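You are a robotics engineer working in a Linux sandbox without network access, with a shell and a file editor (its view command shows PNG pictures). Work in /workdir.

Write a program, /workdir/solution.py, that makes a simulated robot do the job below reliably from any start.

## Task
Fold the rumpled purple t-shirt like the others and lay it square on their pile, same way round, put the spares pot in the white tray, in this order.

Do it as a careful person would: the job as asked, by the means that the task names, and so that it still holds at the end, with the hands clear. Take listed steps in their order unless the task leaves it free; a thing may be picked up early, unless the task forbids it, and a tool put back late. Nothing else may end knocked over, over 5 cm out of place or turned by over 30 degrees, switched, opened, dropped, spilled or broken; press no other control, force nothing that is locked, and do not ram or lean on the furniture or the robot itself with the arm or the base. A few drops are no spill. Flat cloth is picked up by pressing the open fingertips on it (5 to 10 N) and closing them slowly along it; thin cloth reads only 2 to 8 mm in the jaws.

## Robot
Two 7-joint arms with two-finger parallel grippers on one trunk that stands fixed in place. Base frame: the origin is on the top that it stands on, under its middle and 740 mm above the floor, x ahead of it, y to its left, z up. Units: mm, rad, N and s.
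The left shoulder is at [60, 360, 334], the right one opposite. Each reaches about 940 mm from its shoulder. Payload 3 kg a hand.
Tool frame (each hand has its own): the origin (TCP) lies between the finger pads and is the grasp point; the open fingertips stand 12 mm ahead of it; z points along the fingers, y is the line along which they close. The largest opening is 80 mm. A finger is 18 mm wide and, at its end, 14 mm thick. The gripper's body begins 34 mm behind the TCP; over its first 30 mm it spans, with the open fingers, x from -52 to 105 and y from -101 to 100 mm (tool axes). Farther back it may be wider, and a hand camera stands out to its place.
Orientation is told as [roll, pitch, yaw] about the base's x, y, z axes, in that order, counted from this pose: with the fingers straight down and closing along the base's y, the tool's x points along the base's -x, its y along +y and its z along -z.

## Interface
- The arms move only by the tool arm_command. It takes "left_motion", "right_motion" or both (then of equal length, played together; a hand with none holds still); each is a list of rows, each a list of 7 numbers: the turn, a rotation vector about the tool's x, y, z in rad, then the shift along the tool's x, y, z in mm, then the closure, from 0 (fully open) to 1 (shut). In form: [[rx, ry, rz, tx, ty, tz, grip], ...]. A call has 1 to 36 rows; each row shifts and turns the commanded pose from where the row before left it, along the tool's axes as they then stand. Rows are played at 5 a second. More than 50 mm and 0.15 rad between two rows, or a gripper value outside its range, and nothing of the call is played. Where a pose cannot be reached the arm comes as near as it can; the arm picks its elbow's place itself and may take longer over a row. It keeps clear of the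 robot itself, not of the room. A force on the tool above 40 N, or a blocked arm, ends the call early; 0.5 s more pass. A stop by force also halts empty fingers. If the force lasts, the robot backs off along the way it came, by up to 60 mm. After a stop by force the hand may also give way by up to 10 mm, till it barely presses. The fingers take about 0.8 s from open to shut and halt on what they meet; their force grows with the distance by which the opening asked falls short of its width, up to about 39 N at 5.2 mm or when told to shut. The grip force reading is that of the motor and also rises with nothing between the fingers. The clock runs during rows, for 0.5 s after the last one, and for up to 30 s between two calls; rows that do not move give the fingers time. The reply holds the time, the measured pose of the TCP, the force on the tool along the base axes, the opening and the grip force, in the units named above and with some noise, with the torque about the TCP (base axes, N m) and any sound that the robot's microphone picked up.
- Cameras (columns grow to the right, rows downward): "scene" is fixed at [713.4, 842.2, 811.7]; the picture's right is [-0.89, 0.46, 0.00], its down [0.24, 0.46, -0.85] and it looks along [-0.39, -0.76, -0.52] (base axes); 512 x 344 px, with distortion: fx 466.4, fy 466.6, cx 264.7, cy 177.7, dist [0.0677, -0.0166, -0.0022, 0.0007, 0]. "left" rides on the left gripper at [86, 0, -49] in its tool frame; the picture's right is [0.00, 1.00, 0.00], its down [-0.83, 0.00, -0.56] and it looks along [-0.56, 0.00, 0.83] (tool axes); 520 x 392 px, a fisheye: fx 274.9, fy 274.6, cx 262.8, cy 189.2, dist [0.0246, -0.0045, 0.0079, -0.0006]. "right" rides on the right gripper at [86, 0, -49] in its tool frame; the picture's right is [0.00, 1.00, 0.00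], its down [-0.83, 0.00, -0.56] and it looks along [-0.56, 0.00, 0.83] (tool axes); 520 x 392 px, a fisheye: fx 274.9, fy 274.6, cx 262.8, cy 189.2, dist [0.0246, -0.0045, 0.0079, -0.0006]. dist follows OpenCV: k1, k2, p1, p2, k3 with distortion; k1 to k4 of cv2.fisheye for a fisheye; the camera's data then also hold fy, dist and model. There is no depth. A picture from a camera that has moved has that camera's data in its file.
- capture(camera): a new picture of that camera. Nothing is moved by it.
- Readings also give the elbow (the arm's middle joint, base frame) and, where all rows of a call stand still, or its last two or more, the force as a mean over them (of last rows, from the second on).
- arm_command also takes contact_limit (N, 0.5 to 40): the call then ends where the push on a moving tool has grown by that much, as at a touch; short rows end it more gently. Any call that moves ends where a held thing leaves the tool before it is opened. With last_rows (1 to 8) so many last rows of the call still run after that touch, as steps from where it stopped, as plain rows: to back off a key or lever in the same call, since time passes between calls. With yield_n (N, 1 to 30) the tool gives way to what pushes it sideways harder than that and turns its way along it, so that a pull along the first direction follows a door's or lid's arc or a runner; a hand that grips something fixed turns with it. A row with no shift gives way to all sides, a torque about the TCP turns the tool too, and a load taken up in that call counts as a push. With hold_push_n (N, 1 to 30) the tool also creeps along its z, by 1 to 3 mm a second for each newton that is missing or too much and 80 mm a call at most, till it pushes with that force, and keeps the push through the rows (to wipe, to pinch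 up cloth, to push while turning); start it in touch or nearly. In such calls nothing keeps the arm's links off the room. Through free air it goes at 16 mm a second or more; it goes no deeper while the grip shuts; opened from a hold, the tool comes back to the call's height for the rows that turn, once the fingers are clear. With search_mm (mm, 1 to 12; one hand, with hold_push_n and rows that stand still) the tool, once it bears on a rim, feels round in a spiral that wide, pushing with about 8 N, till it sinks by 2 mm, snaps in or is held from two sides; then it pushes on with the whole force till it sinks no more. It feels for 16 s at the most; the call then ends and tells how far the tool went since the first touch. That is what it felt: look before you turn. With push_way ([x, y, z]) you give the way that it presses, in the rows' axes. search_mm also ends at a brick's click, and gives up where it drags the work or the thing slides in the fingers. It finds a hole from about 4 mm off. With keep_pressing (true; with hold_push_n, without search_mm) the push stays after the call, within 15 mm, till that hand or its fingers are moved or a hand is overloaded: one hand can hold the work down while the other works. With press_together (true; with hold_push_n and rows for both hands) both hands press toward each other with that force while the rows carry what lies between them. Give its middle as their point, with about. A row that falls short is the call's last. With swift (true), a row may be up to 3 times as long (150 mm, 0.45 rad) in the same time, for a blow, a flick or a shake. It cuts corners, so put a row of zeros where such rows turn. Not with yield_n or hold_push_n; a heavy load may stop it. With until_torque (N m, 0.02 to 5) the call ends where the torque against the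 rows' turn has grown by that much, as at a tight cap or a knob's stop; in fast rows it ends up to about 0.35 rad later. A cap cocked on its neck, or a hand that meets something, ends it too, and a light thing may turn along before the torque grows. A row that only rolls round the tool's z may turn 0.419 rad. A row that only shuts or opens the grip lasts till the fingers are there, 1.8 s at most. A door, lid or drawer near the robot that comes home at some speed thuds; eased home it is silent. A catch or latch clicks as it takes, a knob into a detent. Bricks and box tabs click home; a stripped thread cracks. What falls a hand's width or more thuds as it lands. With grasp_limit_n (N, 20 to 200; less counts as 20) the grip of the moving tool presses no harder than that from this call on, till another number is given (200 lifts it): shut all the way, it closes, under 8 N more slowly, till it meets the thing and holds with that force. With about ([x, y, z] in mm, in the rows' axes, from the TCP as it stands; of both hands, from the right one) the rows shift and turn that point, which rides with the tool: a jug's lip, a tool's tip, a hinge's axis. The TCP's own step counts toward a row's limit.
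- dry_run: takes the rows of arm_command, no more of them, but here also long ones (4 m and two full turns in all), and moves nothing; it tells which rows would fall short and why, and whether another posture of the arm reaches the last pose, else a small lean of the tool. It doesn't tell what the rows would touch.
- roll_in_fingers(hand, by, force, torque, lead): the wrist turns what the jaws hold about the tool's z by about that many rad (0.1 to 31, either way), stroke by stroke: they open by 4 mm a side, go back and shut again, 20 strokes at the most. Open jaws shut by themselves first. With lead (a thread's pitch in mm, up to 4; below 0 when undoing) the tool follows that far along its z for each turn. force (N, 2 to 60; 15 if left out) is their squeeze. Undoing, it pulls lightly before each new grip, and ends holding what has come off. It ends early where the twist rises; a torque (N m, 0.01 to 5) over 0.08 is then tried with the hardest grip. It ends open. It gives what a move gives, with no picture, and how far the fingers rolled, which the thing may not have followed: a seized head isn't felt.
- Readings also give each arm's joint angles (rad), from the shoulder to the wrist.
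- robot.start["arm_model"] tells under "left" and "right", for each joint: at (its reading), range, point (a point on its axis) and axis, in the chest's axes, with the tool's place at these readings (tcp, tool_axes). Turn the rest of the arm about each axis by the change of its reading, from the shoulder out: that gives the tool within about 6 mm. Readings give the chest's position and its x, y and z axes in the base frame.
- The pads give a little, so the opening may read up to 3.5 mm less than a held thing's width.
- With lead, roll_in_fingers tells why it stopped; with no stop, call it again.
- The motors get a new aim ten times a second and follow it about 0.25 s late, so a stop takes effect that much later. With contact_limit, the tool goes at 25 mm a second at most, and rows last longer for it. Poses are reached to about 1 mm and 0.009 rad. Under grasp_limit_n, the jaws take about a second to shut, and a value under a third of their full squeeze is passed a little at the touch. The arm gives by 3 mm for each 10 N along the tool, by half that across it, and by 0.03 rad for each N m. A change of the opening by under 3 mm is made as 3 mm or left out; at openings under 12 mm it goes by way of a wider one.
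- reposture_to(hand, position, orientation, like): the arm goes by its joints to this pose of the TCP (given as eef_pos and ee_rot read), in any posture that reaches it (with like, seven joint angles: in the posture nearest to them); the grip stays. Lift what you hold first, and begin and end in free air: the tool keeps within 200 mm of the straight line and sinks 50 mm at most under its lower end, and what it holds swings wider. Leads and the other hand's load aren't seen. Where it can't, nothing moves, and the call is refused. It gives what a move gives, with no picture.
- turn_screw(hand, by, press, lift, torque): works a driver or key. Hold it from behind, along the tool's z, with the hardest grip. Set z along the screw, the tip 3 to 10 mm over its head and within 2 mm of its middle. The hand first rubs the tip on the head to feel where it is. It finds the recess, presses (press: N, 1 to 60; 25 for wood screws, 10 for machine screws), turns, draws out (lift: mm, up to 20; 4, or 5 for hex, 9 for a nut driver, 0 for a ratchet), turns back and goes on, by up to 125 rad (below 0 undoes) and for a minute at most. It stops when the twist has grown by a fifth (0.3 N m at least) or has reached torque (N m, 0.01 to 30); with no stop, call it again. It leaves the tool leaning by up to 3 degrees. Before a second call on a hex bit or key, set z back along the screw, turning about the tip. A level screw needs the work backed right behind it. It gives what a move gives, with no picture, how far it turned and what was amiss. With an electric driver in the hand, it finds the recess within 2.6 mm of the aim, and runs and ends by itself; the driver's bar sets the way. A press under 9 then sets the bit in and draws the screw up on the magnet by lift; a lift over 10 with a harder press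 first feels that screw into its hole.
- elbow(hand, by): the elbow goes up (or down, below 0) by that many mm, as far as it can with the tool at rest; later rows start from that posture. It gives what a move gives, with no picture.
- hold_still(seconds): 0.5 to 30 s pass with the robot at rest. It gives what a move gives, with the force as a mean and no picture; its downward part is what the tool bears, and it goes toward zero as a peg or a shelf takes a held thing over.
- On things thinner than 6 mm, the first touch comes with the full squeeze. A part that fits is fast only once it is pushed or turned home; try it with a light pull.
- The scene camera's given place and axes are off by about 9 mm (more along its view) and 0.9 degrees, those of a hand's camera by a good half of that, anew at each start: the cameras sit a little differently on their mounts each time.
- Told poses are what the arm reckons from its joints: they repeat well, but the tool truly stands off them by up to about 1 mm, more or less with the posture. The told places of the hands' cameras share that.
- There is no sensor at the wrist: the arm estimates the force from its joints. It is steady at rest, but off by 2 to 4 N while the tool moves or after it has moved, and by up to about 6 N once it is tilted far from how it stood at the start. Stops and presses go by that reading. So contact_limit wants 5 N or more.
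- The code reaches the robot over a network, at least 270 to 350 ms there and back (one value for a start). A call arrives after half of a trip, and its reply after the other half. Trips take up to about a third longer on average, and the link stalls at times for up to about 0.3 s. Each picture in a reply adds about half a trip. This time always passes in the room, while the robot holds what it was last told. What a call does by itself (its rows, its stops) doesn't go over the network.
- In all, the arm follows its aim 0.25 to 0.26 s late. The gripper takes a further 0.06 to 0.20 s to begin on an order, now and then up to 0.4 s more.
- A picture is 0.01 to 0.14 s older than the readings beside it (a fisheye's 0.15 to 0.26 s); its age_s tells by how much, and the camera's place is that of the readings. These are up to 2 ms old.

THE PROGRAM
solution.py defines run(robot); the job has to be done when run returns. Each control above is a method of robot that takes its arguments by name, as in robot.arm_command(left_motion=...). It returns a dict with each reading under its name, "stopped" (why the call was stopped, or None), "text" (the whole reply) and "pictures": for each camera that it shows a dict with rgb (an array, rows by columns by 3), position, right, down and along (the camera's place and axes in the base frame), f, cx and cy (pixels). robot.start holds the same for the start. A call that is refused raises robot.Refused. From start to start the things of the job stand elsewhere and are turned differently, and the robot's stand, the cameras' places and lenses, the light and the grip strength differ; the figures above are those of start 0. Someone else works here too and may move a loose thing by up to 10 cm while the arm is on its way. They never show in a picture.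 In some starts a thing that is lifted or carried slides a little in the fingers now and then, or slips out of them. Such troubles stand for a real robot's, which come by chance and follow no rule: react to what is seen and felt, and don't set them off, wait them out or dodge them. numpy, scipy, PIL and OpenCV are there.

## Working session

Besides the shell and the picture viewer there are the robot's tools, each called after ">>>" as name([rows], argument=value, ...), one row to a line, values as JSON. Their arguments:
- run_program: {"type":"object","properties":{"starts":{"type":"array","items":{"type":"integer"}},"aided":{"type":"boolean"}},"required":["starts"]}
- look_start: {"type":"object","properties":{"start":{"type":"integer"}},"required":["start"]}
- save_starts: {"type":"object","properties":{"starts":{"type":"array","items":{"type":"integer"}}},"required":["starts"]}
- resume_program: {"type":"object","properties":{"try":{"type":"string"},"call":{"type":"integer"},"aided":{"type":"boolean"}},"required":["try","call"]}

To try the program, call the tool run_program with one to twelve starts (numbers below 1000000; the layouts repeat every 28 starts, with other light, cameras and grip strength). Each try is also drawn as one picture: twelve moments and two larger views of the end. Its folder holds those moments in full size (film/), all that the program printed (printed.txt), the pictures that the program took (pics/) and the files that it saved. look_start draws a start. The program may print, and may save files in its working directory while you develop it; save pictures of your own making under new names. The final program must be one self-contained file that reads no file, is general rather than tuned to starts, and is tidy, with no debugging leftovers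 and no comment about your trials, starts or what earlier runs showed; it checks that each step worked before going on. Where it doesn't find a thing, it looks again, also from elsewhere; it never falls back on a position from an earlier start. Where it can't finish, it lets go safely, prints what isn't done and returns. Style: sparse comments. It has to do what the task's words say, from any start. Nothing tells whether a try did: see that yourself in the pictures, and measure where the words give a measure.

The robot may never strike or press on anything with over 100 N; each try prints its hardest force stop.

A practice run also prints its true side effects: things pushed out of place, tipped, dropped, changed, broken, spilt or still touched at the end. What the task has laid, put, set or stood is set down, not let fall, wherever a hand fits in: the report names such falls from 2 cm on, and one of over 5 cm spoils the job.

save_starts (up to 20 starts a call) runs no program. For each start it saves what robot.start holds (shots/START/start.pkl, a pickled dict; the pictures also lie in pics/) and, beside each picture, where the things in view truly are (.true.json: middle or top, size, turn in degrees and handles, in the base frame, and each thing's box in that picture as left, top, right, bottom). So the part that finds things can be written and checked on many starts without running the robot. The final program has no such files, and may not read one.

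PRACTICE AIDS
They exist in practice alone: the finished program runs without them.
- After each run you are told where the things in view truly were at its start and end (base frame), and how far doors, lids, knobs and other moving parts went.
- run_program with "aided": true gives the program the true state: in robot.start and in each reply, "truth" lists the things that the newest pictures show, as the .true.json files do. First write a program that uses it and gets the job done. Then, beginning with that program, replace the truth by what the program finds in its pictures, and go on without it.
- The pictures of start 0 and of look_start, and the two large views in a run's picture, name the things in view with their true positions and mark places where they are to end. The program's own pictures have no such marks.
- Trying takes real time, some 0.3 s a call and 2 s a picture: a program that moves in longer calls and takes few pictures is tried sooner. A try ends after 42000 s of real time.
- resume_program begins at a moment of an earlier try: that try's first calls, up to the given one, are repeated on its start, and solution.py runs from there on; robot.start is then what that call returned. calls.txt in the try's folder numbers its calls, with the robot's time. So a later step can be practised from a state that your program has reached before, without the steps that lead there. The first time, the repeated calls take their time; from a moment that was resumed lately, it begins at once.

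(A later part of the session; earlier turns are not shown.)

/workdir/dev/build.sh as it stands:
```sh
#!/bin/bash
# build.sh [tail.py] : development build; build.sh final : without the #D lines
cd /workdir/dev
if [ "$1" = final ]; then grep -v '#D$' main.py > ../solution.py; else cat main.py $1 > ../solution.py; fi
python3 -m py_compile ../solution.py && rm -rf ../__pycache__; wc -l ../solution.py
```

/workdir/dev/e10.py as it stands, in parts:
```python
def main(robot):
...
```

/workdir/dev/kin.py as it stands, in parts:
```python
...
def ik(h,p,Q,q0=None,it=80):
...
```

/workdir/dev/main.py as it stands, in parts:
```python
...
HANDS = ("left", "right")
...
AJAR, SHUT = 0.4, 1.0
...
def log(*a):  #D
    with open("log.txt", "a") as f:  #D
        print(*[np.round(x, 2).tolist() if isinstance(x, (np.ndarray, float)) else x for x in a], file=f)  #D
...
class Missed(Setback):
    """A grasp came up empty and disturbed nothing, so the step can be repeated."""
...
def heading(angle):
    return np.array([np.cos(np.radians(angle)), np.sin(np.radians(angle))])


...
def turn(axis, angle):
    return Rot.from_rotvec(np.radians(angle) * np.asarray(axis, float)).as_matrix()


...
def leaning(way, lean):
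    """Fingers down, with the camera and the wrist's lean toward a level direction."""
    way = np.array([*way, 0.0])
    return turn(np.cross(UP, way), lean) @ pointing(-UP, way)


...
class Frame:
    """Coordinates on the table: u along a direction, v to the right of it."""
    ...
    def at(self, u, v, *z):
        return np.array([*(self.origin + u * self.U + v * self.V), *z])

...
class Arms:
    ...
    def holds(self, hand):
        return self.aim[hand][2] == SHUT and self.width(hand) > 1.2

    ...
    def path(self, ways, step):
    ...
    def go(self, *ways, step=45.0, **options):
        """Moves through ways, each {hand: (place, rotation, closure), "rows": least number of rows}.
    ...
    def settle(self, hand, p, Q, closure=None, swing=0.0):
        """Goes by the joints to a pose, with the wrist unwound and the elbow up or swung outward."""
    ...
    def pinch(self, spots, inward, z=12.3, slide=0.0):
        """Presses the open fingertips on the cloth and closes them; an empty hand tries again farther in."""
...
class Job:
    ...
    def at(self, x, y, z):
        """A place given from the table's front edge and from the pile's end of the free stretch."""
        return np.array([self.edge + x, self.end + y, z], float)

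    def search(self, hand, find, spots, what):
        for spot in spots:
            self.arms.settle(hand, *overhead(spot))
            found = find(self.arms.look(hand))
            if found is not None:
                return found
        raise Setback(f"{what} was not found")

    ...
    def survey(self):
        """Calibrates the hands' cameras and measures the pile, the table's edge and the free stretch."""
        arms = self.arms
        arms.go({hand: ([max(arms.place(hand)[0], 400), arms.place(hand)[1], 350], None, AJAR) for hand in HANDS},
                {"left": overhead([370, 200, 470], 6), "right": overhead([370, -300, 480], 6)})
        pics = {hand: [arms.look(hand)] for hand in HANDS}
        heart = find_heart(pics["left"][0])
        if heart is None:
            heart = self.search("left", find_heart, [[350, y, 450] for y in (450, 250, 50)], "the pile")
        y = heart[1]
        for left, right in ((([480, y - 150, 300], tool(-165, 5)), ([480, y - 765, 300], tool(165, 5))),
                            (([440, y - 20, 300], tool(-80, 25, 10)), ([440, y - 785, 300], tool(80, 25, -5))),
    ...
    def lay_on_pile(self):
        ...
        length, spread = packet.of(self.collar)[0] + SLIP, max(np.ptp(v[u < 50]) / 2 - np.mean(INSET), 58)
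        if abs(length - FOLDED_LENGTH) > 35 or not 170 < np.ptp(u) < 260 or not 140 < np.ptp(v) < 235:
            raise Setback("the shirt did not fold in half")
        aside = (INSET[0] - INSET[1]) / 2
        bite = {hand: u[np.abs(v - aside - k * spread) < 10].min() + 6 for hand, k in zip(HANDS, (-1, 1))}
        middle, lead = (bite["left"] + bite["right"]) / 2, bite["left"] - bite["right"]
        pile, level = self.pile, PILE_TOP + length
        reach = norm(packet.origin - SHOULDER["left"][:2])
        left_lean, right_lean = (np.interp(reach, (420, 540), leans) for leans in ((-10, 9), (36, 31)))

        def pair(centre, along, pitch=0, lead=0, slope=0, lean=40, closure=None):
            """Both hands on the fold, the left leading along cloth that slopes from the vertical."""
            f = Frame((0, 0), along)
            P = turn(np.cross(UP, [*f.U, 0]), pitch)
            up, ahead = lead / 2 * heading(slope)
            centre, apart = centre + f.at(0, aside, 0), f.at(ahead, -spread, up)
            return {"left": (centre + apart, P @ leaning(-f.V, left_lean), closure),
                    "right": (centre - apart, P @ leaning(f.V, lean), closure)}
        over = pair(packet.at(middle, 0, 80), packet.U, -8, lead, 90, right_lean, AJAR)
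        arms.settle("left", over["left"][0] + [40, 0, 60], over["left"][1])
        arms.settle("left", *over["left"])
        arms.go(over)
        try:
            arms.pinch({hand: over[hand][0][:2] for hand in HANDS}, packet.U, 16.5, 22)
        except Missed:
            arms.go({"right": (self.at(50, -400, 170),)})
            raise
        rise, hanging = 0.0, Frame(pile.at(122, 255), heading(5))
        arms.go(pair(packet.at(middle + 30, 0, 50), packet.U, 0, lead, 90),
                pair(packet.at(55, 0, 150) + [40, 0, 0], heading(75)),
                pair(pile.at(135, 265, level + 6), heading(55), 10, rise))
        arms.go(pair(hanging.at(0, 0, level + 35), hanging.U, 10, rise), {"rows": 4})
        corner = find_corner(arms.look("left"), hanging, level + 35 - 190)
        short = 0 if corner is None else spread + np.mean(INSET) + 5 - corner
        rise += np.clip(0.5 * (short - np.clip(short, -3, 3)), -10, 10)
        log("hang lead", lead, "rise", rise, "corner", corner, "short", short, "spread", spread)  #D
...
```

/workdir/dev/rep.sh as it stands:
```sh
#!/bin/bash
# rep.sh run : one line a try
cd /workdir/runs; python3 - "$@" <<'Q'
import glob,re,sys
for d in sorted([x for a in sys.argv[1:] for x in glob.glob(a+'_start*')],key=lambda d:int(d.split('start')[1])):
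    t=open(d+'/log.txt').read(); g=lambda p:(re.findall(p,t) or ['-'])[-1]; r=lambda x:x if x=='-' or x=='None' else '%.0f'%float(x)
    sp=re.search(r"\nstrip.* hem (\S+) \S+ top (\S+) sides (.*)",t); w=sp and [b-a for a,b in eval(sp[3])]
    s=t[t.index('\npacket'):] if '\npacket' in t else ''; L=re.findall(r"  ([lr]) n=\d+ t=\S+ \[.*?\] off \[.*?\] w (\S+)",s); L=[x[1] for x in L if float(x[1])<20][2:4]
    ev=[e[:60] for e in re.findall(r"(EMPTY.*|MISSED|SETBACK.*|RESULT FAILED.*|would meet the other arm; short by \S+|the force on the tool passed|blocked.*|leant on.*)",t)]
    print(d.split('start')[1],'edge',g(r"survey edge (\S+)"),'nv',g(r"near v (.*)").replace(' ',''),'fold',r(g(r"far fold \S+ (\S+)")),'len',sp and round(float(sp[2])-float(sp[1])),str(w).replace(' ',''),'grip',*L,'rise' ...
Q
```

```bash
cd /workdir && cat > /tmp/s.py <<'E'
import re,sys,os
d='/workdir/runs/'+sorted(os.listdir('/workdir/runs'))[-1]; t=open(d+'/log.txt').read(); print(d)
for c in t.split('CASE ')[1:]:
    L=c.split('\n'); out=[L[0]]; last=None
    R=[(l[2],l.split()[1],float(re.search(r't=(\S+)',l)[1]),eval(re.search(r' q (\[.*?\])',l)[1])) for l in L if re.match('  [lr] ',l)]
    for k in range(2,len(R)-2):
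        h,kind,tt,q=R[k]; dt=tt-R[k-1][2]
        out.append(('%s%s %s'%(h,' %.1fs'%dt if dt else '',q[:3])).replace(', ',','))
    print(' | '.join(out),[l[:230] for l in L if 'TEXT' in l or 'SETBACK' in l or 'Error' in l])
E
python3 /tmp/s.py
```

```text
/workdir/runs/092_start197
old 0 88.12 372.22 142.04 | l 2.8s [0.7,0.0,0.0] | r [0.3,0.9,0.6] | l 1.4s [0.8,0.2,-0.1] | r [0.3,1.0,0.6] []
new 0 88.12 372.22 142.04 | l 1.4s [0.7,0.1,-0.1] | l 2.4s [0.7,0.1,-0.1] | r [0.9,0.8,-0.1] | l 1.1s [0.7,0.2,0.0] | r [0.8,0.8,-0.1] []
old 1 86.12 353.24 161.18 | l 5.3s [-0.7,-0.9,1.7] | r [0.7,0.8,0.2] | l 1.9s [-0.8,-0.9,1.9] | r [0.7,0.8,0.2] []
new 1 86.12 353.24 161.18 | l 1.4s [0.6,0.0,0.1] | l 2.8s [0.6,0.0,0.1] | r [0.9,0.8,-0.1] | l 1.1s [0.6,0.1,0.1] | r [0.9,0.8,-0.1] []
old 2 88.5 338.99 159.1 | l 4.3s [-0.7,-0.8,1.7] | r [0.7,0.8,0.2] | l 1.1s [-0.8,-0.7,1.9] | r [0.7,0.8,0.2] []
new 2 88.5 338.99 159.1 | l 1.5s [0.6,0.0,0.1] | l 2.6s [0.6,0.0,0.1] | r [0.9,0.8,-0.0] | l 1.0s [0.6,0.1,0.1] | r [0.9,0.8,-0.0] []
old 3 86.3 366.38 146.49 | l 4.7s [-0.8,-0.8,1.7] | r [0.6,0.8,0.2] | l 1.0s [-0.9,-0.8,1.9] | r [0.6,0.8,0.2] []
new 3 86.3 366.38 146.49 | l 1.4s [0.6,0.1,0.1] | l 2.9s [0.6,0.1,0.1] | r [0.8,0.8,-0.0] | l 1.1s [0.7,0.2,-0.0] | r [0.8,0.8,-0.0] []
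old 4 84.34 352.51 143.7 | l 4.1s [-0.8,-0.5,1.7] | r [0.6,0.7,0.2] | l 1.1s [-1.0,-0.5,2.0] | r [0.6,0.8,0.2] []
new 4 84.34 352.51 143.7 | l 1.5s [0.7,0.1,0.1] | l 2.1s [0.7,0.1,0.1] | r [0.7,0.8,0.2] | l 1.1s [0.7,0.1,0.1] | r [0.6,0.8,0.2] []
old 5 90.5 348.09 151.59 | l 3.6s [0.6,-0.0,0.1] | r [0.3,0.9,0.7] | l 1.1s [0.6,0.1,0.1] | r [0.3,1.0,0.7] []
new 5 90.5 348.09 151.59 | l 1.4s [0.6,0.0,0.1] | l 3.3s [0.6,0.0,0.1] | r [0.9,0.8,-0.1] | l 1.1s [0.7,0.1,0.0] | r [0.9,0.8,-0.0] []
old 6 92.62 364.09 153.15 | l 3.2s [0.7,0.0,0.0] | r [0.2,1.0,0.8] | l 1.0s [0.7,0.1,0.0] | r [0.2,1.1,0.8] []
new 6 92.62 364.09 153.15 | l 1.5s [0.7,0.1,0.0] | l 3.7s [0.7,0.1,0.0] | r [0.3,1.0,0.7] | l 1.9s [0.7,0.2,0.0] | r [0.3,1.0,0.7] []
old 7 84.61 372.92 152.45 | l 4.6s [-0.8,-0.8,1.7] | r [0.6,0.8,0.2] | l 1.2s [-0.9,-0.8,1.9] | r [0.6,0.8,0.2] []
new 7 84.61 372.92 152.45 | l 1.6s [0.6,0.1,0.1] | l 3.5s [0.6,0.1,0.1] | r [0.9,0.8,-0.1] | l 1.1s [0.6,0.2,0.0] | r [0.9,0.8,-0.1] []
old 8 89.23 365.96 155.16 | l 3.6s [0.6,0.0,0.1] | r [0.3,0.9,0.7] | l 1.9s [0.6,0.1,0.1] | r [0.3,1.0,0.6] []
new 8 89.23 365.96 155.16 | l 1.4s [0.6,0.1,0.1] | l 2.9s [0.6,0.1,0.1] | r [0.3,0.9,0.6] | l 1.0s [0.7,0.1,-0.0] | r [0.3,1.0,0.6] []
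old 9 83.4 357.03 150.86 | l 5.1s [-0.8,-0.5,1.7] | r [0.6,0.7,0.2] | l 1.1s [-1.1,-0.5,2.0] | r [0.7,0.8,0.2] []
new 9 83.4 357.03 150.86 | l 1.4s [0.6,0.0,0.1] | l 2.1s [0.6,0.0,0.1] | r [0.7,0.8,0.2] | l 1.9s [0.6,0.1,0.1] | r [0.7,0.8,0.2] []
old 10 89.41 368.69 154.6 | l 3.1s [0.6,0.0,0.1] | r [0.2,1.0,0.7] | l 1.0s [0.6,0.2,0.1] | r [0.3,1.0,0.7] []
new 10 89.41 368.69 154.6 | l 1.4s [0.6,0.1,0.1] | l 3.0s [0.6,0.1,0.1] | r [0.3,1.0,0.7] | l 1.2s [0.7,0.2,-0.0] | r [0.3,1.0,0.7] []
old 11 91.4 356.34 152.3 | l 3.8s [0.7,0.0,0.0] | r [0.3,0.9,0.7] | l 1.0s [0.7,0.1,0.0] | r [0.3,1.0,0.7] []
new 11 91.4 356.34 152.3 | l 1.5s [0.7,0.1,0.0] | l 3.7s [0.7,0.1,0.0] | r [0.3,1.0,0.7] | l 1.9s [0.7,0.1,0.0] | r [0.3,1.0,0.7] []
old 12 84.48 367.51 157.13 | l 3.0s [0.6,0.0,0.0] | r [0.3,0.9,0.6] | l 1.2s [0.6,0.1,0.0] | r [0.3,0.9,0.6] []
new 12 84.48 367.51 157.13 | l 1.4s [0.6,0.1,0.0] | l 2.8s [0.6,0.1,0.0] | r [0.4,0.9,0.5] | l 1.0s [0.6,0.1,0.0] | r [0.4,0.9,0.5] []
old 13 84.92 366.89 143.36 | l 4.2s [1.9,0.1,-1.1] | r [0.6,0.8,0.2] | l 1.8s [1.7,0.3,-0.8] | r [0.6,0.8,0.2] []
new 13 84.92 366.89 143.36 | l 1.4s [0.7,0.1,0.0] | l 2.5s [0.7,0.1,0.0] | r [0.7,0.8,0.1] | l 1.0s [0.7,0.2,0.0] | r [0.7,0.8,0.1] []
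```

```bash
cd /workdir/dev && cat > /tmp/t.py <<'E'
import sys,types; sys.path.insert(0,'/workdir/dev')
import numpy as np, kin
from fake import spheres
M=types.ModuleType('m'); exec(open('/workdir/dev/main.py').read(),M.__dict__)
for x,y in ((339,145),(346,140),(347,150),(352,164),(356,150),(363,140),(360,162),(372,152)):
    f=M.Frame((x,y),M.heading(85)); P=M.turn(np.cross(M.UP,[*f.U,0]),-8); out=[]
    for ll in (-10,-8,-6,-4):
        Q=P@M.leaning(-f.V,ll); o=[]
        for p in (f.at(7,-62,70),f.at(29,-62,16),f.at(37,-62,50)):
            if p[2]==50: Q=M.leaning(-f.V,ll)
            q=kin.ik('left',p,Q,[.6,.02,.1,2.8,0,.5,.7])[0]; o.append('%.2f'%q[3])
        out.append('%d: %s'%(ll,'/'.join(o)))
    print(x,y,'reach %.0f'%np.hypot(x-60,y-360),*out,sep='   ')
E
python3 /tmp/t.py
```

```text
339   145   reach 352   -10: 2.89/2.88/2.96   -8: 2.91/2.89/2.98   -6: 2.92/2.90/3.00   -4: 2.94/2.91/3.01
346   140   reach 361   -10: 2.86/2.86/2.94   -8: 2.88/2.87/2.96   -6: 2.90/2.88/2.98   -4: 2.91/2.89/2.99
347   150   reach 356   -10: 2.88/2.87/2.95   -8: 2.90/2.89/2.97   -6: 2.91/2.90/2.99   -4: 2.93/2.90/3.01
352   164   reach 352   -10: 2.90/2.88/2.96   -8: 2.91/2.90/2.98   -6: 2.93/2.91/3.00   -4: 2.95/2.92/3.01
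356   150   reach 363   -10: 2.86/2.85/2.93   -8: 2.88/2.87/2.95   -6: 2.89/2.88/2.97   -4: 2.91/2.89/2.99
363   140   reach 374   -10: 2.82/2.82/2.90   -8: 2.84/2.83/2.92   -6: 2.86/2.84/2.94   -4: 2.87/2.85/2.96
360   162   reach 359   -10: 2.87/2.86/2.94   -8: 2.89/2.88/2.96   -6: 2.91/2.89/2.98   -4: 2.92/2.90/3.00
372   152   reach 375   -10: 2.83/2.82/2.90   -8: 2.84/2.83/2.92   -6: 2.86/2.84/2.93   -4: 2.88/2.85/2.95
```

```bash
cd /workdir/dev && python3 mktail.py 089_start197 'rng = np.random.default_rng(1)
for i in range(14):
    ax, x, y, lead = rng.uniform(83, 93), rng.uniform(338, 374), rng.uniform(138, 166), rng.uniform(-4, 4)
    f = Frame((x, y), heading(ax)); P = turn(np.cross(UP, [*f.U, 0]), -8)
    reach = norm(f.origin - SHOULDER["left"][:2])
    for method, ll, rl in (("a", np.interp(reach, (340, 540), (-10, 9)), 36), ("b", np.interp(reach, (330, 380, 540), (-10, -5, 9)), 37)):
        def at(z):
            return {"left": (f.at(7 + lead / 2, -62, z), P @ leaning(-f.V, ll), AJAR), "right": (f.at(7 - lead / 2, 54, z), P @ leaning(f.V, rl), AJAR)}
        log("CASE", method, i, float(ax), round(x), round(y), round(ll, 1))
        arms.settle("right", job.at(50, -400, 170), leaning(f.V, 35))
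        arms.settle("left", at(70)["left"][0] + [40, 0, 70], at(80)["left"][1])
        try:
            arms.settle("left", *at(70)["left"][:2]); arms.go(at(70))
            arms.go(at(48))
        except Setback as e:
            log("SETBACK", e)
        arms.go({"right": (job.at(50, -400, 170),)})
        arms.go({"left": (arms.place("left") + [40, 0, 70],)})' && ./build.sh tail.py
```

```text
1171 ../solution.py
```

>>> resume_program(try="089_start197", call=67)

```text
start 197: the program ran to its end; ended at 515 s after 196 calls; force stops 0; side effects: none; picture: runs/093_start197/film.png
truly, at the start (base frame, mm): purple t-shirt middle [212.0, 45.0, 22.0], its own corners (two of the hem, then the upper outer ends) [[264.0, 65.0, 3.0], [208.0, 40.0, 2.0], [184.0, 110.0, 1.0], [247.0, -73.0, 2.0]], the middle of its top edge [164.0, 14.0, 2.0], 22% lying open; spares pot middle [131.0, -145.0, 17.0], turned -120.0 degrees; order tray top [295.0, -222.0, 4.0], turned 94.0 degrees; white tray middle [295.0, -222.0, 11.0], turned 94.0 degrees
truly, at the end (base frame, mm): purple t-shirt middle [367.0, 238.0, 14.0], its own corners (two of the hem, then the upper outer ends) [[386.0, 347.0, 9.0], [342.0, 348.0, 27.0], [430.0, 267.0, 5.0], [290.0, 270.0, 22.0]], the middle of its top edge [386.0, 342.0, 2.0], 24% lying open; spares pot middle [131.0, -145.0, 17.0], turned -120.0 degrees; order tray top [295.0, -222.0, 4.0], turned 94.0 degrees; white tray middle [295.0, -222.0, 11.0], turned 94.0 degrees; folded purple t-shirt middle [275.0, 485.0, 31.0], turned 91.0 degrees; folded purple t-shirt middle [265.0, 481.0, 10.0], turned 89.0 degrees
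```

```bash
python3 /tmp/s.py
```

```text
/workdir/runs/093_start197
a 0 88.12 372 142 -6.1 | l 1.5s [0.7,0.1,0.0] | l 1.8s [0.7,0.1,0.0] | r [0.6,0.8,0.2] | l 1.2s [0.7,0.2,0.0] | r [0.6,0.8,0.2] []
b 0 88.12 372 142 -4.9 | l 1.4s [0.6,0.1,0.0] | l 2.1s [0.6,0.1,0.0] | r [0.6,0.8,0.2] | l 1.0s [0.6,0.2,0.0] | r [0.6,0.9,0.2] []
a 1 86.12 353 161 -8.6 | l 1.5s [0.6,0.0,0.1] | l 2.0s [0.6,0.0,0.1] | r [0.7,0.8,0.2] | l 1.3s [0.6,0.1,0.1] | r [0.7,0.8,0.2] []
b 1 86.12 353 161 -7.6 | l 1.6s [0.6,0.0,0.1] | l 3.0s [0.6,0.0,0.1] | r [0.7,0.8,0.2] | l 1.0s [0.7,0.1,-0.0] | r [0.7,0.8,0.2] []
a 2 88.5 339 159 -9.6 | l 1.5s [0.7,0.0,0.0] | l 2.1s [0.7,0.0,0.0] | r [0.7,0.8,0.2] | l 1.2s [0.7,0.1,0.0] | r [0.7,0.8,0.2] []
b 2 88.5 339 159 -8.6 | l 1.5s [0.7,0.0,0.0] | l 2.8s [0.7,0.0,0.0] | r [0.7,0.8,0.2] | l 1.1s [0.7,0.1,0.0] | r [0.7,0.8,0.2] []
a 3 86.3 366 146 -6.8 | l 1.5s [0.6,0.1,0.1] | l 2.1s [0.6,0.1,0.1] | r [0.7,0.8,0.2] | l 1.1s [0.6,0.1,0.0] | r [0.7,0.8,0.2] []
b 3 86.3 366 146 -5.7 | l 1.4s [0.6,0.1,0.1] | l 2.3s [0.6,0.1,0.1] | r [0.6,0.8,0.2] | l 1.0s [0.6,0.1,0.1] | r [0.6,0.8,0.2] []
a 4 84.34 353 144 -7.7 | l 1.5s [0.6,0.0,0.1] | l 2.0s [0.6,0.0,0.1] | r [0.6,0.8,0.2] | l 1.1s [0.7,0.1,0.0] | r [0.7,0.8,0.2] []
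b 4 84.34 353 144 -6.6 | l 1.5s [0.7,0.0,0.0] | l 2.1s [0.7,0.0,0.0] | r [0.6,0.8,0.2] | l 1.1s [0.7,0.1,0.0] | r [0.6,0.8,0.2] []
a 5 90.5 348 152 -8.5 | l 1.5s [0.7,0.0,0.1] | l 2.9s [0.7,0.0,0.1] | r [0.7,0.8,0.2] | l 1.0s [0.7,0.1,0.1] | r [0.7,0.8,0.2] []
b 5 90.5 348 152 -7.4 | l 1.5s [0.6,0.0,0.1] | l 2.9s [0.6,0.0,0.1] | r [0.7,0.8,0.2] | l 1.0s [0.6,0.1,0.1] | r [0.7,0.8,0.2] []
a 6 92.62 364 153 -7.4 | l 1.4s [0.6,0.1,0.1] | l 2.9s [0.6,0.1,0.1] | r [0.7,0.8,0.2] | l 1.8s [0.7,0.1,0.0] | r [0.7,0.9,0.2] []
b 6 92.62 364 153 -6.2 | l 1.5s [0.7,0.1,0.0] | l 2.0s [0.7,0.1,0.0] | r [0.7,0.8,0.2] | l 1.3s [0.7,0.1,0.0] | r [0.7,0.9,0.2] []
a 7 84.61 373 152 -6.6 | l 1.5s [0.6,0.1,0.0] | l 2.8s [0.6,0.1,0.0] | r [0.6,0.8,0.2] | l 1.8s [0.6,0.2,0.0] | r [0.6,0.8,0.2] []
b 7 84.61 373 152 -5.5 | l 1.5s [0.6,0.1,0.1] | l 2.8s [0.6,0.1,0.1] | r [0.6,0.8,0.2] | l 1.2s [0.6,0.2,0.0] | r [0.6,0.9,0.2] []
a 8 89.23 366 155 -7.3 | l 1.5s [0.6,0.0,0.1] | l 2.0s [0.6,0.0,0.1] | r [0.7,0.8,0.2] | l 1.1s [0.7,0.1,0.0] | r [0.7,0.9,0.2] []
b 8 89.23 366 155 -6.2 | l 1.4s [0.6,0.0,0.0] | l 2.1s [0.6,0.0,0.0] | r [0.7,0.8,0.2] | l 1.0s [0.6,0.1,0.0] | r [0.7,0.9,0.2] []
a 9 83.4 357 151 -7.8 | l 1.5s [0.6,0.0,0.1] | l 2.1s [0.6,0.0,0.1] | r [0.7,0.8,0.2] | l 1.0s [0.6,0.1,0.1] | r [0.7,0.8,0.2] []
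b 9 83.4 357 151 -6.7 | l 1.4s [0.6,0.0,0.1] | l 2.2s [0.6,0.0,0.1] | r [0.6,0.8,0.2] | l 1.1s [0.7,0.1,0.0] | r [0.6,0.8,0.2] []
a 10 89.41 369 155 -7.1 | l 1.5s [0.6,0.1,0.0] | l 2.1s [0.6,0.1,0.0] | r [0.7,0.8,0.2] | l 1.1s [0.6,0.1,0.0] | r [0.7,0.9,0.2] []
b 10 89.41 369 155 -5.9 | l 1.5s [0.6,0.1,0.1] | l 2.2s [0.6,0.1,0.1] | r [0.7,0.8,0.2] | l 1.2s [0.6,0.1,0.1] | r [0.7,0.9,0.2] []
a 11 91.4 356 152 -7.9 | l 1.5s [0.6,0.0,0.1] | l 2.1s [0.6,0.0,0.1] | r [0.7,0.8,0.2] | l 1.1s [0.7,0.1,0.0] | r [0.7,0.9,0.2] []
b 11 91.4 356 152 -6.8 | l 1.4s [0.7,0.0,0.0] | l 2.8s [0.7,0.0,0.0] | r [0.7,0.8,0.2] | l 1.9s [0.7,0.1,0.0] | r [0.7,0.9,0.2] []
a 12 84.48 368 157 -7.3 | l 1.5s [0.6,0.0,0.0] | l 2.8s [0.6,0.0,0.0] | r [0.6,0.8,0.2] | l 1.1s [0.6,0.1,0.0] | r [0.7,0.8,0.2] []
b 12 84.48 368 157 -6.2 | l 1.4s [0.6,0.0,0.1] | l 2.1s [0.6,0.0,0.1] | r [0.6,0.8,0.2] | l 1.1s [0.6,0.1,0.0] | r [0.7,0.8,0.2] []
a 13 84.92 367 143 -6.6 | l 1.5s [0.6,0.1,0.1] | l 2.0s [0.6,0.1,0.1] | r [0.6,0.8,0.2] | l 1.1s [0.7,0.2,0.0] | r [0.6,0.8,0.2] []
b 13 84.92 367 143 -5.4 | l 1.4s [0.7,0.1,0.0] | l 2.1s [0.7,0.1,0.0] | r [0.6,0.8,0.2] | l 1.1s [0.7,0.2,0.0] | r [0.6,0.8,0.2] []
```

```bash
cd /workdir/dev && python3 - <<'E'
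p='/workdir/dev/main.py'
s=open(p).read()
def sub(a,b):
    global s
    assert s.count(a)==1,a
    s=s.replace(a,b)
sub('''        left_lean, right_lean = (np.interp(reach, (420, 540), leans) for leans in ((-10, 9), (36, 31)))
''','''        left_lean, right_lean = np.interp(reach, (330, 540), (-10, 9)), np.interp(reach, (420, 540), (36, 31))
''')
sub('''        over = pair(packet.at(middle, 0, 80), packet.U, -8, lead, 90, right_lean, AJAR)
        arms.settle("left", over["left"][0] + [40, 0, 60], over["left"][1])
        arms.settle("left", *over["left"])
        arms.go(over)
        try:
            arms.pinch({hand: over[hand][0][:2] for hand in HANDS}, packet.U, 16.5, 22)
        except Missed:
            arms.go({"right": (self.at(50, -400, 170),)})
            raise
''','''        over = pair(packet.at(middle, 0, 70), packet.U, -8, lead, 90, right_lean, AJAR)
        arms.settle("left", over["left"][0] + [40, 0, 70], over["left"][1])
        arms.settle("left", *over["left"])
        try:
            arms.go(over)
            arms.pinch({hand: over[hand][0][:2] for hand in HANDS}, packet.U, 16.5, 22)
        except (Blocked, Missed) as setback:
            if any(arms.holds(hand) for hand in HANDS):
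                raise
            arms.go({"right": (parked,)}, {"left": (over["left"][0] + [40, 0, 70],)})
            raise Missed(setback) from None
''')
sub('''        arms = self.arms
        arms.settle("right", self.at(50, -400, 170), leaning(''','''        arms, parked = self.arms, self.at(50, -400, 170)
        arms.settle("right", parked, leaning(''')
open(p,'w').write(s)
E
./build.sh; cp main.py main_094.py; diff <(grep -v '#D$' main.py) solution_089.py; sed -i 's/|leant on.\*)/|the \\w+ \\w+ leant on.*)/' rep.sh; grep -o 'ev=.*' rep.sh
```

```text
1136 ../solution.py
887,888c887,888
<         arms, parked = self.arms, self.at(50, -400, 170)
<         arms.settle("right", parked, leaning(Frame((0, 0), self.axis).V, 35), 0.3)
---
>         arms = self.arms
>         arms.settle("right", self.at(50, -400, 170), leaning(Frame((0, 0), self.axis).V, 35), 0.3)
899c899
<         left_lean, right_lean = np.interp(reach, (330, 540), (-10, 9)), np.interp(reach, (420, 540), (36, 31))
---
>         left_lean, right_lean = (np.interp(reach, (420, 540), leans) for leans in ((-10, 9), (36, 31)))
909,911c909,911
<         over = pair(packet.at(middle, 0, 70), packet.U, -8, lead, 90, right_lean, AJAR)
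<         arms.settle("left", over["left"][0] + [40, 0, 70], over["left"][1])
<         arms.settle("left", *over["left"])
---
>         over = pair(packet.at(middle, 0, 80), packet.U, -8, lead, 90, right_lean, AJAR)
>         arms.settle("left", over["left"][0] + [40, 0, 60], over["left"][1])
>         arms.go(over)
913d912
<             arms.go(over)
915,919c914,916
<         except (Blocked, Missed) as setback:
<             if any(arms.holds(hand) for hand in HANDS):
<                 raise
<             arms.go({"right": (parked,)}, {"left": (over["left"][0] + [40, 0, 70],)})
<             raise Missed(setback) from None
---
>         except Missed:
>             arms.go({"right": (self.at(50, -400, 170),)})
>             raise
ev=[e[:60] for e in re.findall(r"(EMPTY.*|MISSED|SETBACK.*|RESULT FAILED.*|would meet the other arm; short by \S+|the force on the tool passed|blocked.*|the \w+ \w+ leant on.*)",t)]
```

>>> run_program(starts=[204,205,206,207,208,209,210,211,212,213,214,225])

```text
start 204: the program ran to its end; ended at 269 s after 114 calls; force stops 0; side effects: none; picture: runs/094_start204/film.png
truly, at the start (base frame, mm): purple t-shirt middle [214.0, 146.0, 22.0], its own corners (two of the hem, then the upper outer ends) [[255.0, 184.0, 3.0], [212.0, 139.0, 2.0], [164.0, 195.0, 1.0], [291.0, 50.0, 2.0]], the middle of its top edge [181.0, 99.0, 2.0], 22% lying open; spares pot middle [166.0, -131.0, 17.0], turned 176.0 degrees; order tray top [312.0, -290.0, 4.0], turned 127.0 degrees; white tray middle [312.0, -290.0, 11.0], turned 127.0 degrees
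truly, at the end (base frame, mm): purple t-shirt middle [286.0, 489.0, 56.0], its own corners (two of the hem, then the upper outer ends) [[204.0, 454.0, 50.0], [202.0, 529.0, 48.0], [236.0, 436.0, 72.0], [245.0, 548.0, 58.0]], the middle of its top edge [185.0, 498.0, 43.0], 25% lying open; spares pot middle [315.0, -292.0, 21.0], turned 176.0 degrees; order tray top [312.0, -290.0, 4.0], turned 127.0 degrees; white tray middle [312.0, -290.0, 11.0], turned 127.0 degrees; folded purple t-shirt middle [275.0, 485.0, 31.0], turned 91.0 degrees; folded purple t-shirt middle [265.0, 481.0, 10.0], turned 89.0 degrees

start 205: the program ran to its end; ended at 273 s after 114 calls; force stops 0; side effects: none; picture: runs/094_start205/film.png
truly, at the start (base frame, mm): purple t-shirt middle [305.0, 34.0, 22.0], its own corners (two of the hem, then the upper outer ends) [[354.0, 60.0, 3.0], [301.0, 28.0, 2.0], [269.0, 95.0, 1.0], [354.0, -79.0, 2.0]], the middle of its top edge [261.0, -3.0, 2.0], 22% lying open; spares pot middle [95.0, -211.0, 17.0], turned -94.0 degrees; order tray top [231.0, -282.0, 4.0], turned 91.0 degrees; white tray middle [231.0, -282.0, 11.0], turned 91.0 degrees
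truly, at the end (base frame, mm): purple t-shirt middle [281.0, 481.0, 55.0], its own corners (two of the hem, then the upper outer ends) [[194.0, 416.0, 45.0], [198.0, 529.0, 43.0], [229.0, 433.0, 67.0], [230.0, 525.0, 57.0]], the middle of its top edge [162.0, 484.0, 43.0], 28% lying open; spares pot middle [232.0, -284.0, 21.0], turned -124.0 degrees; order tray top [231.0, -282.0, 4.0], turned 91.0 degrees; white tray middle [231.0, -282.0, 11.0], turned 91.0 degrees; folded purple t-shirt middle [275.0, 485.0, 31.0], turned 91.0 degrees; folded purple t-shirt middle [265.0, 481.0, 10.0], turned 89.0 degrees

start 206: the program ran to its end; ended at 274 s after 116 calls; force stops 0; side effects: none; picture: runs/094_start206/film.png
truly, at the start (base frame, mm): purple t-shirt middle [302.0, 28.0, 22.0], its own corners (two of the hem, then the upper outer ends) [[357.0, 41.0, 3.0], [297.0, 24.0, 2.0], [283.0, 96.0, 1.0], [322.0, -93.0, 2.0]], the middle of its top edge [250.0, 3.0, 2.0], 22% lying open; spares pot middle [104.0, -170.0, 17.0], turned -29.0 degrees; order tray top [342.0, -178.0, 4.0], turned 96.0 degrees; white tray middle [342.0, -178.0, 11.0], turned 96.0 degrees
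truly, at the end (base frame, mm): purple t-shirt middle [280.0, 487.0, 55.0], its own corners (two of the hem, then the upper outer ends) [[195.0, 454.0, 45.0], [194.0, 523.0, 44.0], [228.0, 433.0, 64.0], [238.0, 551.0, 64.0]], the middle of its top edge [160.0, 483.0, 42.0], 26% lying open; spares pot middle [345.0, -180.0, 21.0], turned -70.0 degrees; order tray top [342.0, -178.0, 4.0], turned 96.0 degrees; white tray middle [342.0, -178.0, 11.0], turned 96.0 degrees; folded purple t-shirt middle [275.0, 485.0, 31.0], turned 91.0 degrees; folded purple t-shirt middle [265.0, 481.0, 10.0], turned 89.0 degrees

start 207: the program ran to its end; ended at 268 s after 115 calls; force stops 1, the hardest at 40 N; side effects: none; picture: runs/094_start207/film.png
truly, at the start (base frame, mm): purple t-shirt middle [235.0, 48.0, 22.0], its own corners (two of the hem, then the upper outer ends) [[290.0, 53.0, 3.0], [229.0, 44.0, 2.0], [225.0, 118.0, 1.0], [237.0, -75.0, 1.0]], the middle of its top edge [180.0, 31.0, 2.0], 22% lying open; spares pot middle [147.0, -187.0, 17.0], turned 108.0 degrees; order tray top [281.0, -291.0, 4.0], turned 59.0 degrees; white tray middle [281.0, -291.0, 11.0], turned 59.0 degrees
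truly, at the end (base frame, mm): purple t-shirt middle [281.0, 486.0, 56.0], its own corners (two of the hem, then the upper outer ends) [[186.0, 456.0, 47.0], [180.0, 515.0, 45.0], [240.0, 429.0, 67.0], [242.0, 553.0, 58.0]], the middle of its top edge [177.0, 488.0, 48.0], 24% lying open; spares pot middle [282.0, -294.0, 21.0], turned 69.0 degrees; order tray top [281.0, -291.0, 4.0], turned 59.0 degrees; white tray middle [281.0, -291.0, 11.0], turned 59.0 degrees; folded purple t-shirt middle [275.0, 485.0, 31.0], turned 91.0 degrees; folded purple t-shirt middle [265.0, 481.0, 10.0], turned 89.0 degrees

start 208: the program ran to its end; ended at 273 s after 114 calls; force stops 0; side effects: none; picture: runs/094_start208/film.png
truly, at the start (base frame, mm): purple t-shirt middle [284.0, 91.0, 22.0], its own corners (two of the hem, then the upper outer ends) [[339.0, 96.0, 3.0], [278.0, 87.0, 2.0], [273.0, 161.0, 1.0], [287.0, -32.0, 2.0]], the middle of its top edge [229.0, 73.0, 2.0], 22% lying open; spares pot middle [48.0, -167.0, 17.0], turned -101.0 degrees; order tray top [300.0, -259.0, 4.0], turned 111.0 degrees; white tray middle [300.0, -259.0, 11.0], turned 111.0 degrees
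truly, at the end (base frame, mm): purple t-shirt middle [281.0, 485.0, 57.0], its own corners (two of the hem, then the upper outer ends) [[199.0, 423.0, 44.0], [206.0, 528.0, 45.0], [241.0, 428.0, 77.0], [238.0, 537.0, 66.0]], the middle of its top edge [173.0, 495.0, 43.0], 25% lying open; spares pot middle [298.0, -262.0, 21.0], turned -170.0 degrees; order tray top [300.0, -259.0, 4.0], turned 111.0 degrees; white tray middle [300.0, -259.0, 11.0], turned 111.0 degrees; folded purple t-shirt middle [275.0, 485.0, 31.0], turned 91.0 degrees; folded purple t-shirt middle [265.0, 481.0, 10.0], turned 89.0 degrees

start 209: the program ran to its end; ended at 274 s after 127 calls; force stops 0; side effects: none; picture: runs/094_start209/film.png
truly, at the start (base frame, mm): purple t-shirt middle [280.0, 43.0, 22.0], its own corners (two of the hem, then the upper outer ends) [[334.0, 54.0, 3.0], [274.0, 39.0, 2.0], [263.0, 111.0, 1.0], [295.0, -79.0, 2.0]], the middle of its top edge [227.0, 20.0, 2.0], 22% lying open; spares pot middle [120.0, -233.0, 17.0], turned 157.0 degrees; order tray top [307.0, -194.0, 4.0], turned -44.0 degrees; white tray middle [307.0, -194.0, 11.0], turned -44.0 degrees
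truly, at the end (base frame, mm): purple t-shirt middle [286.0, 489.0, 55.0], its own corners (two of the hem, then the upper outer ends) [[192.0, 457.0, 50.0], [187.0, 524.0, 48.0], [240.0, 432.0, 60.0], [251.0, 562.0, 58.0]], the middle of its top edge [176.0, 490.0, 43.0], 25% lying open; spares pot middle [311.0, -199.0, 21.0], turned 137.0 degrees; order tray top [307.0, -194.0, 4.0], turned -44.0 degrees; white tray middle [307.0, -194.0, 11.0], turned -44.0 degrees; folded purple t-shirt middle [275.0, 485.0, 31.0], turned 91.0 degrees; folded purple t-shirt middle [265.0, 481.0, 10.0], turned 89.0 degrees

start 210: the program ran to its end; ended at 297 s after 129 calls; force stops 0; side effects: none; picture: runs/094_start210/film.png
truly, at the start (base frame, mm): purple t-shirt middle [300.0, -230.0, 22.0], its own corners (two of the hem, then the upper outer ends) [[355.0, -222.0, 3.0], [295.0, -234.0, 2.0], [286.0, -161.0, 1.0], [310.0, -352.0, 2.0]], the middle of its top edge [246.0, -251.0, 2.0], 22% lying open; spares pot middle [153.0, -620.0, 17.0], turned 41.0 degrees; order tray top [336.0, -552.0, 4.0], turned 117.0 degrees; white tray middle [336.0, -552.0, 11.0], turned 117.0 degrees
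truly, at the end (base frame, mm): purple t-shirt middle [277.0, 182.0, 56.0], its own corners (two of the hem, then the upper outer ends) [[199.0, 148.0, 48.0], [215.0, 223.0, 43.0], [221.0, 124.0, 65.0], [218.0, 251.0, 51.0]], the middle of its top edge [156.0, 178.0, 29.0], 26% lying open; spares pot middle [332.0, -552.0, 21.0], turned 40.0 degrees; order tray top [336.0, -552.0, 4.0], turned 117.0 degrees; white tray middle [336.0, -552.0, 11.0], turned 117.0 degrees; folded purple t-shirt middle [277.0, 185.0, 31.0], turned 91.0 degrees; folded purple t-shirt middle [267.0, 181.0, 10.0], turned 89.0 degrees

start 211: the program ran to its end; ended at 273 s after 114 calls; force stops 0; side effects: none; picture: runs/094_start211/film.png
truly, at the start (base frame, mm): purple t-shirt middle [242.0, 20.0, 22.0], its own corners (two of the hem, then the upper outer ends) [[295.0, 36.0, 3.0], [237.0, 15.0, 2.0], [218.0, 86.0, 1.0], [269.0, -100.0, 2.0]], the middle of its top edge [191.0, -8.0, 2.0], 22% lying open; spares pot middle [168.0, -202.0, 17.0], turned 45.0 degrees; order tray top [316.0, -244.0, 4.0], turned -169.0 degrees; white tray middle [316.0, -244.0, 11.0], turned -169.0 degrees
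truly, at the end (base frame, mm): purple t-shirt middle [282.0, 488.0, 55.0], its own corners (two of the hem, then the upper outer ends) [[188.0, 436.0, 52.0], [188.0, 528.0, 51.0], [235.0, 437.0, 67.0], [243.0, 551.0, 51.0]], the middle of its top edge [171.0, 486.0, 43.0], 26% lying open; spares pot middle [314.0, -248.0, 21.0], turned 5.0 degrees; order tray top [316.0, -244.0, 4.0], turned -169.0 degrees; white tray middle [316.0, -244.0, 11.0], turned -169.0 degrees; folded purple t-shirt middle [275.0, 485.0, 31.0], turned 91.0 degrees; folded purple t-shirt middle [265.0, 481.0, 10.0], turned 89.0 degrees

start 212: the program ran to its end; ended at 279 s after 115 calls; force stops 0; side effects: none; picture: runs/094_start212/film.png
truly, at the start (base frame, mm): purple t-shirt middle [277.0, 143.0, 22.0], its own corners (two of the hem, then the upper outer ends) [[330.0, 159.0, 3.0], [272.0, 138.0, 2.0], [253.0, 209.0, 1.0], [304.0, 23.0, 2.0]], the middle of its top edge [226.0, 115.0, 2.0], 22% lying open; spares pot middle [86.0, -82.0, 17.0], turned -57.0 degrees; order tray top [394.0, -273.0, 4.0], turned 95.0 degrees; white tray middle [394.0, -273.0, 11.0], turned 95.0 degrees
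truly, at the end (base frame, mm): purple t-shirt middle [279.0, 491.0, 54.0], its own corners (two of the hem, then the upper outer ends) [[191.0, 466.0, 49.0], [185.0, 530.0, 43.0], [234.0, 438.0, 64.0], [227.0, 546.0, 54.0]], the middle of its top edge [169.0, 496.0, 43.0], 26% lying open; spares pot middle [392.0, -274.0, 21.0], turned -67.0 degrees; order tray top [394.0, -273.0, 4.0], turned 95.0 degrees; white tray middle [394.0, -273.0, 11.0], turned 95.0 degrees; folded purple t-shirt middle [275.0, 485.0, 31.0], turned 91.0 degrees; folded purple t-shirt middle [265.0, 481.0, 10.0], turned 89.0 degrees

start 213: the program ran to its end; ended at 283 s after 129 calls; force stops 0; side effects: none; picture: runs/094_start213/film.png
truly, at the start (base frame, mm): purple t-shirt middle [236.0, 117.0, 22.0], its own corners (two of the hem, then the upper outer ends) [[291.0, 129.0, 3.0], [231.0, 113.0, 2.0], [218.0, 185.0, 1.0], [255.0, -4.0, 2.0]], the middle of its top edge [184.0, 93.0, 2.0], 22% lying open; spares pot middle [139.0, -145.0, 17.0], turned 121.0 degrees; order tray top [302.0, -216.0, 4.0], turned 92.0 degrees; white tray middle [302.0, -216.0, 11.0], turned 92.0 degrees
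truly, at the end (base frame, mm): purple t-shirt middle [279.0, 484.0, 56.0], its own corners (two of the hem, then the upper outer ends) [[189.0, 449.0, 49.0], [220.0, 519.0, 65.0], [229.0, 435.0, 59.0], [233.0, 540.0, 56.0]], the middle of its top edge [167.0, 488.0, 43.0], 25% lying open; spares pot middle [308.0, -219.0, 21.0], turned 65.0 degrees; order tray top [302.0, -216.0, 4.0], turned 92.0 degrees; white tray middle [302.0, -216.0, 11.0], turned 92.0 degrees; folded purple t-shirt middle [275.0, 485.0, 31.0], turned 91.0 degrees; folded purple t-shirt middle [265.0, 481.0, 10.0], turned 89.0 degrees

start 214: the program ran to its end; ended at 269 s after 114 calls; force stops 0; side effects: none; picture: runs/094_start214/film.png
truly, at the start (base frame, mm): purple t-shirt middle [212.0, 24.0, 22.0], its own corners (two of the hem, then the upper outer ends) [[261.0, 51.0, 3.0], [209.0, 18.0, 2.0], [175.0, 83.0, 1.0], [265.0, -87.0, 1.0]], the middle of its top edge [169.0, -15.0, 2.0], 22% lying open; spares pot middle [118.0, -141.0, 17.0], turned 32.0 degrees; order tray top [335.0, -316.0, 4.0], turned 65.0 degrees; white tray middle [335.0, -316.0, 11.0], turned 65.0 degrees
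truly, at the end (base frame, mm): purple t-shirt middle [281.0, 484.0, 55.0], its own corners (two of the hem, then the upper outer ends) [[189.0, 438.0, 46.0], [188.0, 529.0, 48.0], [246.0, 431.0, 61.0], [239.0, 547.0, 64.0]], the middle of its top edge [173.0, 505.0, 48.0], 26% lying open; spares pot middle [334.0, -320.0, 21.0], turned 11.0 degrees; order tray top [335.0, -316.0, 4.0], turned 65.0 degrees; white tray middle [335.0, -316.0, 11.0], turned 65.0 degrees; folded purple t-shirt middle [277.0, 485.0, 31.0], turned 92.0 degrees

start 225: the program ran to its end; ended at 282 s after 114 calls; force stops 0; side effects: none; picture: runs/094_start225/film.png
truly, at the start (base frame, mm): purple t-shirt middle [212.0, 45.0, 22.0], its own corners (two of the hem, then the upper outer ends) [[264.0, 64.0, 3.0], [208.0, 40.0, 2.0], [184.0, 110.0, 1.0], [247.0, -73.0, 2.0]], the middle of its top edge [164.0, 14.0, 2.0], 22% lying open; spares pot middle [131.0, -145.0, 17.0], turned -120.0 degrees; order tray top [295.0, -222.0, 4.0], turned 94.0 degrees; white tray middle [295.0, -222.0, 11.0], turned 94.0 degrees
truly, at the end (base frame, mm): purple t-shirt middle [282.0, 483.0, 54.0], its own corners (two of the hem, then the upper outer ends) [[201.0, 421.0, 49.0], [193.0, 543.0, 43.0], [237.0, 445.0, 67.0], [224.0, 530.0, 52.0]], the middle of its top edge [163.0, 482.0, 43.0], 29% lying open; spares pot middle [298.0, -224.0, 21.0], turned -141.0 degrees; order tray top [295.0, -222.0, 4.0], turned 94.0 degrees; white tray middle [295.0, -222.0, 11.0], turned 94.0 degrees; folded purple t-shirt middle [275.0, 485.0, 31.0], turned 91.0 degrees; folded purple t-shirt middle [265.0, 481.0, 10.0], turned 89.0 degrees
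```

```bash
cd /workdir && bash dev/rep.sh 094 && grep -H "TEXT" runs/094_start*/log.txt | sed 's/runs.//; s/.log.txt//' | cut -c1-330; cat runs/094_start*/printed.txt; python3 dev/fin2.py 094
```

```text
204 edge 471.0 nv [-83,-89,-86,-79,-76,-86,-85] fold 79 len 417 [153,165,166,161,158,168,168] grip 7.2 7.2 rise 0 size 219 190 heart 0
205 edge 470.0 nv [-78,-85,-85,-82,-75,-83,-86] fold 81 len 415 [155,166,169,167,161,168,170] grip 6.7 6.1 rise 0 size 228 197 heart -10
206 edge 471.0 nv [-97,-94,-90,-86,-78,-91,-91] fold 77 len 418 [164,166,167,163,157,168,167] grip 6.5 6.3 rise 3 size 225 183 heart 2
207 edge 470.0 nv [-81,-86,-84,-82,-77,-87,-89] fold 78 len 423 [149,161,163,163,157,166,169] grip 6.9 7.1 rise 2 size 221 189 heart 3 the force on the tool passed the force on the tool passed
208 edge 471.0 nv [-81,-86,-84,-77,-75,-79,-79] fold 86 len 424 [156,170,171,167,160,165,166] grip 7.0 6.4 rise 3 size 223 193 heart -12
209 edge 470.0 nv [-83,-83,-82,-78,-76,-87,-91] fold 77 len 413 [168,166,162,159,156,169,170] grip 6.9 7.4 rise 3 size 223 185 heart -1
210 edge 473.0 nv [-84,-86,-84,-79,-82,-90,-91] fold 77 len 418 [155,158,156,154,151,174,165] grip 6.7 6.9 rise 10 size 227 190 heart 12 SETBACK the pot is not where it was
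211 edge 472.0 nv [-85,-91,-92,-87,-85,-92,-95] fold 77 len 422 [159,170,171,166,161,172,169] grip 7.2 5.7 rise -0 size 224 193 heart -3
212 edge 470.0 nv [-91,-95,-92,-87,-82,-93,-92] fold 77 len 423 [163,174,174,171,163,171,174] grip 6.7 6.7 rise 0 size 227 197 heart -4
213 edge 472.0 nv [-87,-91,-89,-86,-78,-85,-87] fold 77 len 427 [147,158,161,162,157,167,166] grip 7.2 6.6 rise 0 size 227 196 heart -7 SETBACK the pot is not where it was
214 edge 468.0 nv [-84,-91,-89,-84,-75,-81,-79] fold 83 len 416 [155,164,164,164,157,166,162] grip 7.9 7.6 rise 0 size 223 198 heart -17
225 edge 469.0 nv [-93,-100,-98,-92,-83,-90,-88] fold 77 len 417 [172,174,172,169,160,168,163] grip 6.2 6.1 rise 4 size 228 198 heart -2
094_start204:   TEXT stopped in row 6 (right hand): the force on the tool changed by as much as was asked; the commanded pose now lies on the row's line, as far along as the tool got ["stopped in row 6 (right hand): the force on the tool changed by as much as was asked; the commanded pose now lies on the row's line, as far along
094_start205:   TEXT stopped in row 6 (right hand): the force on the tool changed by as much as was asked; the commanded pose now lies on the row's line, as far along as the tool got ["stopped in row 6 (right hand): the force on the tool changed by as much as was asked; the commanded pose now lies on the row's line, as far along
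094_start206:   TEXT stopped in row 6 (right hand): the force on the tool changed by as much as was asked; the commanded pose now lies on the row's line, as far along as the tool got ["stopped in row 6 (right hand): the force on the tool changed by as much as was asked; the commanded pose now lies on the row's line, as far along
094_start207:   TEXT stopped in row 8 (left hand): the force on the tool passed its limit at 40 N (the readings are from after the stop); the commanded pose is now the measured one ['stops so far: 1, the hardest at 40 N', 'stopped in row 8 (left hand): the force on the tool passed its limit at 40 N (the readings are from after t
094_start207:   TEXT stopped in row 6 (right hand): the force on the tool changed by as much as was asked; the commanded pose now lies on the row's line, as far along as the tool got ['stops so far: 1, the hardest at 40 N', "stopped in row 6 (right hand): the force on the tool changed by as much as was asked; the commanded pose 
094_start208:   TEXT stopped in row 6 (right hand): the force on the tool changed by as much as was asked; the commanded pose now lies on the row's line, as far along as the tool got ["stopped in row 6 (right hand): the force on the tool changed by as much as was asked; the commanded pose now lies on the row's line, as far along
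094_start209:   TEXT stopped in row 6 (right hand): the force on the tool changed by as much as was asked; the commanded pose now lies on the row's line, as far along as the tool got ["stopped in row 6 (right hand): the force on the tool changed by as much as was asked; the commanded pose now lies on the row's line, as far along
094_start210:   TEXT stopped in row 6 (right hand): the force on the tool changed by as much as was asked; the commanded pose now lies on the row's line, as far along as the tool got ["stopped in row 6 (right hand): the force on the tool changed by as much as was asked; the commanded pose now lies on the row's line, as far along
094_start211:   TEXT stopped in row 6 (right hand): the force on the tool changed by as much as was asked; the commanded pose now lies on the row's line, as far along as the tool got ["stopped in row 6 (right hand): the force on the tool changed by as much as was asked; the commanded pose now lies on the row's line, as far along
094_start212:   TEXT stopped in row 6 (right hand): the force on the tool changed by as much as was asked; the commanded pose now lies on the row's line, as far along as the tool got ["stopped in row 6 (right hand): the force on the tool changed by as much as was asked; the commanded pose now lies on the row's line, as far along
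094_start213:   TEXT stopped in row 6 (right hand): the force on the tool changed by as much as was asked; the commanded pose now lies on the row's line, as far along as the tool got ["stopped in row 6 (right hand): the force on the tool changed by as much as was asked; the commanded pose now lies on the row's line, as far along
094_start214:   TEXT stopped in row 6 (right hand): the force on the tool changed by as much as was asked; the commanded pose now lies on the row's line, as far along as the tool got ["stopped in row 6 (right hand): the force on the tool changed by as much as was asked; the commanded pose now lies on the row's line, as far along
094_start225:   TEXT stopped in row 6 (right hand): the force on the tool changed by as much as was asked; the commanded pose now lies on the row's line, as far along as the tool got ["stopped in row 6 (right hand): the force on the tool changed by as much as was asked; the commanded pose now lies on the row's line, as far along
204 size 219 x 190  off [0. 7.] turn -2.7 heart 0
205 size 228 x 197  off [-4. -4.] turn -1.8 heart -10
206 size 225 x 183  off [-5.  5.] turn -0.1 heart 2
207 size 221 x 189  off [-3.  6.] turn 0.9 heart 3
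208 size 223 x 193  off [-4.  1.] turn -2.8 heart -12
209 size 223 x 185  off [-0.  0.] turn -5.3 heart -1
210 size 227 x 190  off [-5.  3.] turn -1.8 heart 12
211 size 224 x 193  off [-2.  2.] turn -2.8 heart -3
212 size 227 x 197  off [-5.  6.] turn -3.0 heart -4
213 size 227 x 196  off [-4. -2.] turn -5.0 heart -7
214 size 223 x 198  off [-5. -3.] turn -2.3 heart -17
225 size 228 x 198  off [-5. -0.] turn -1.8 heart -2
```

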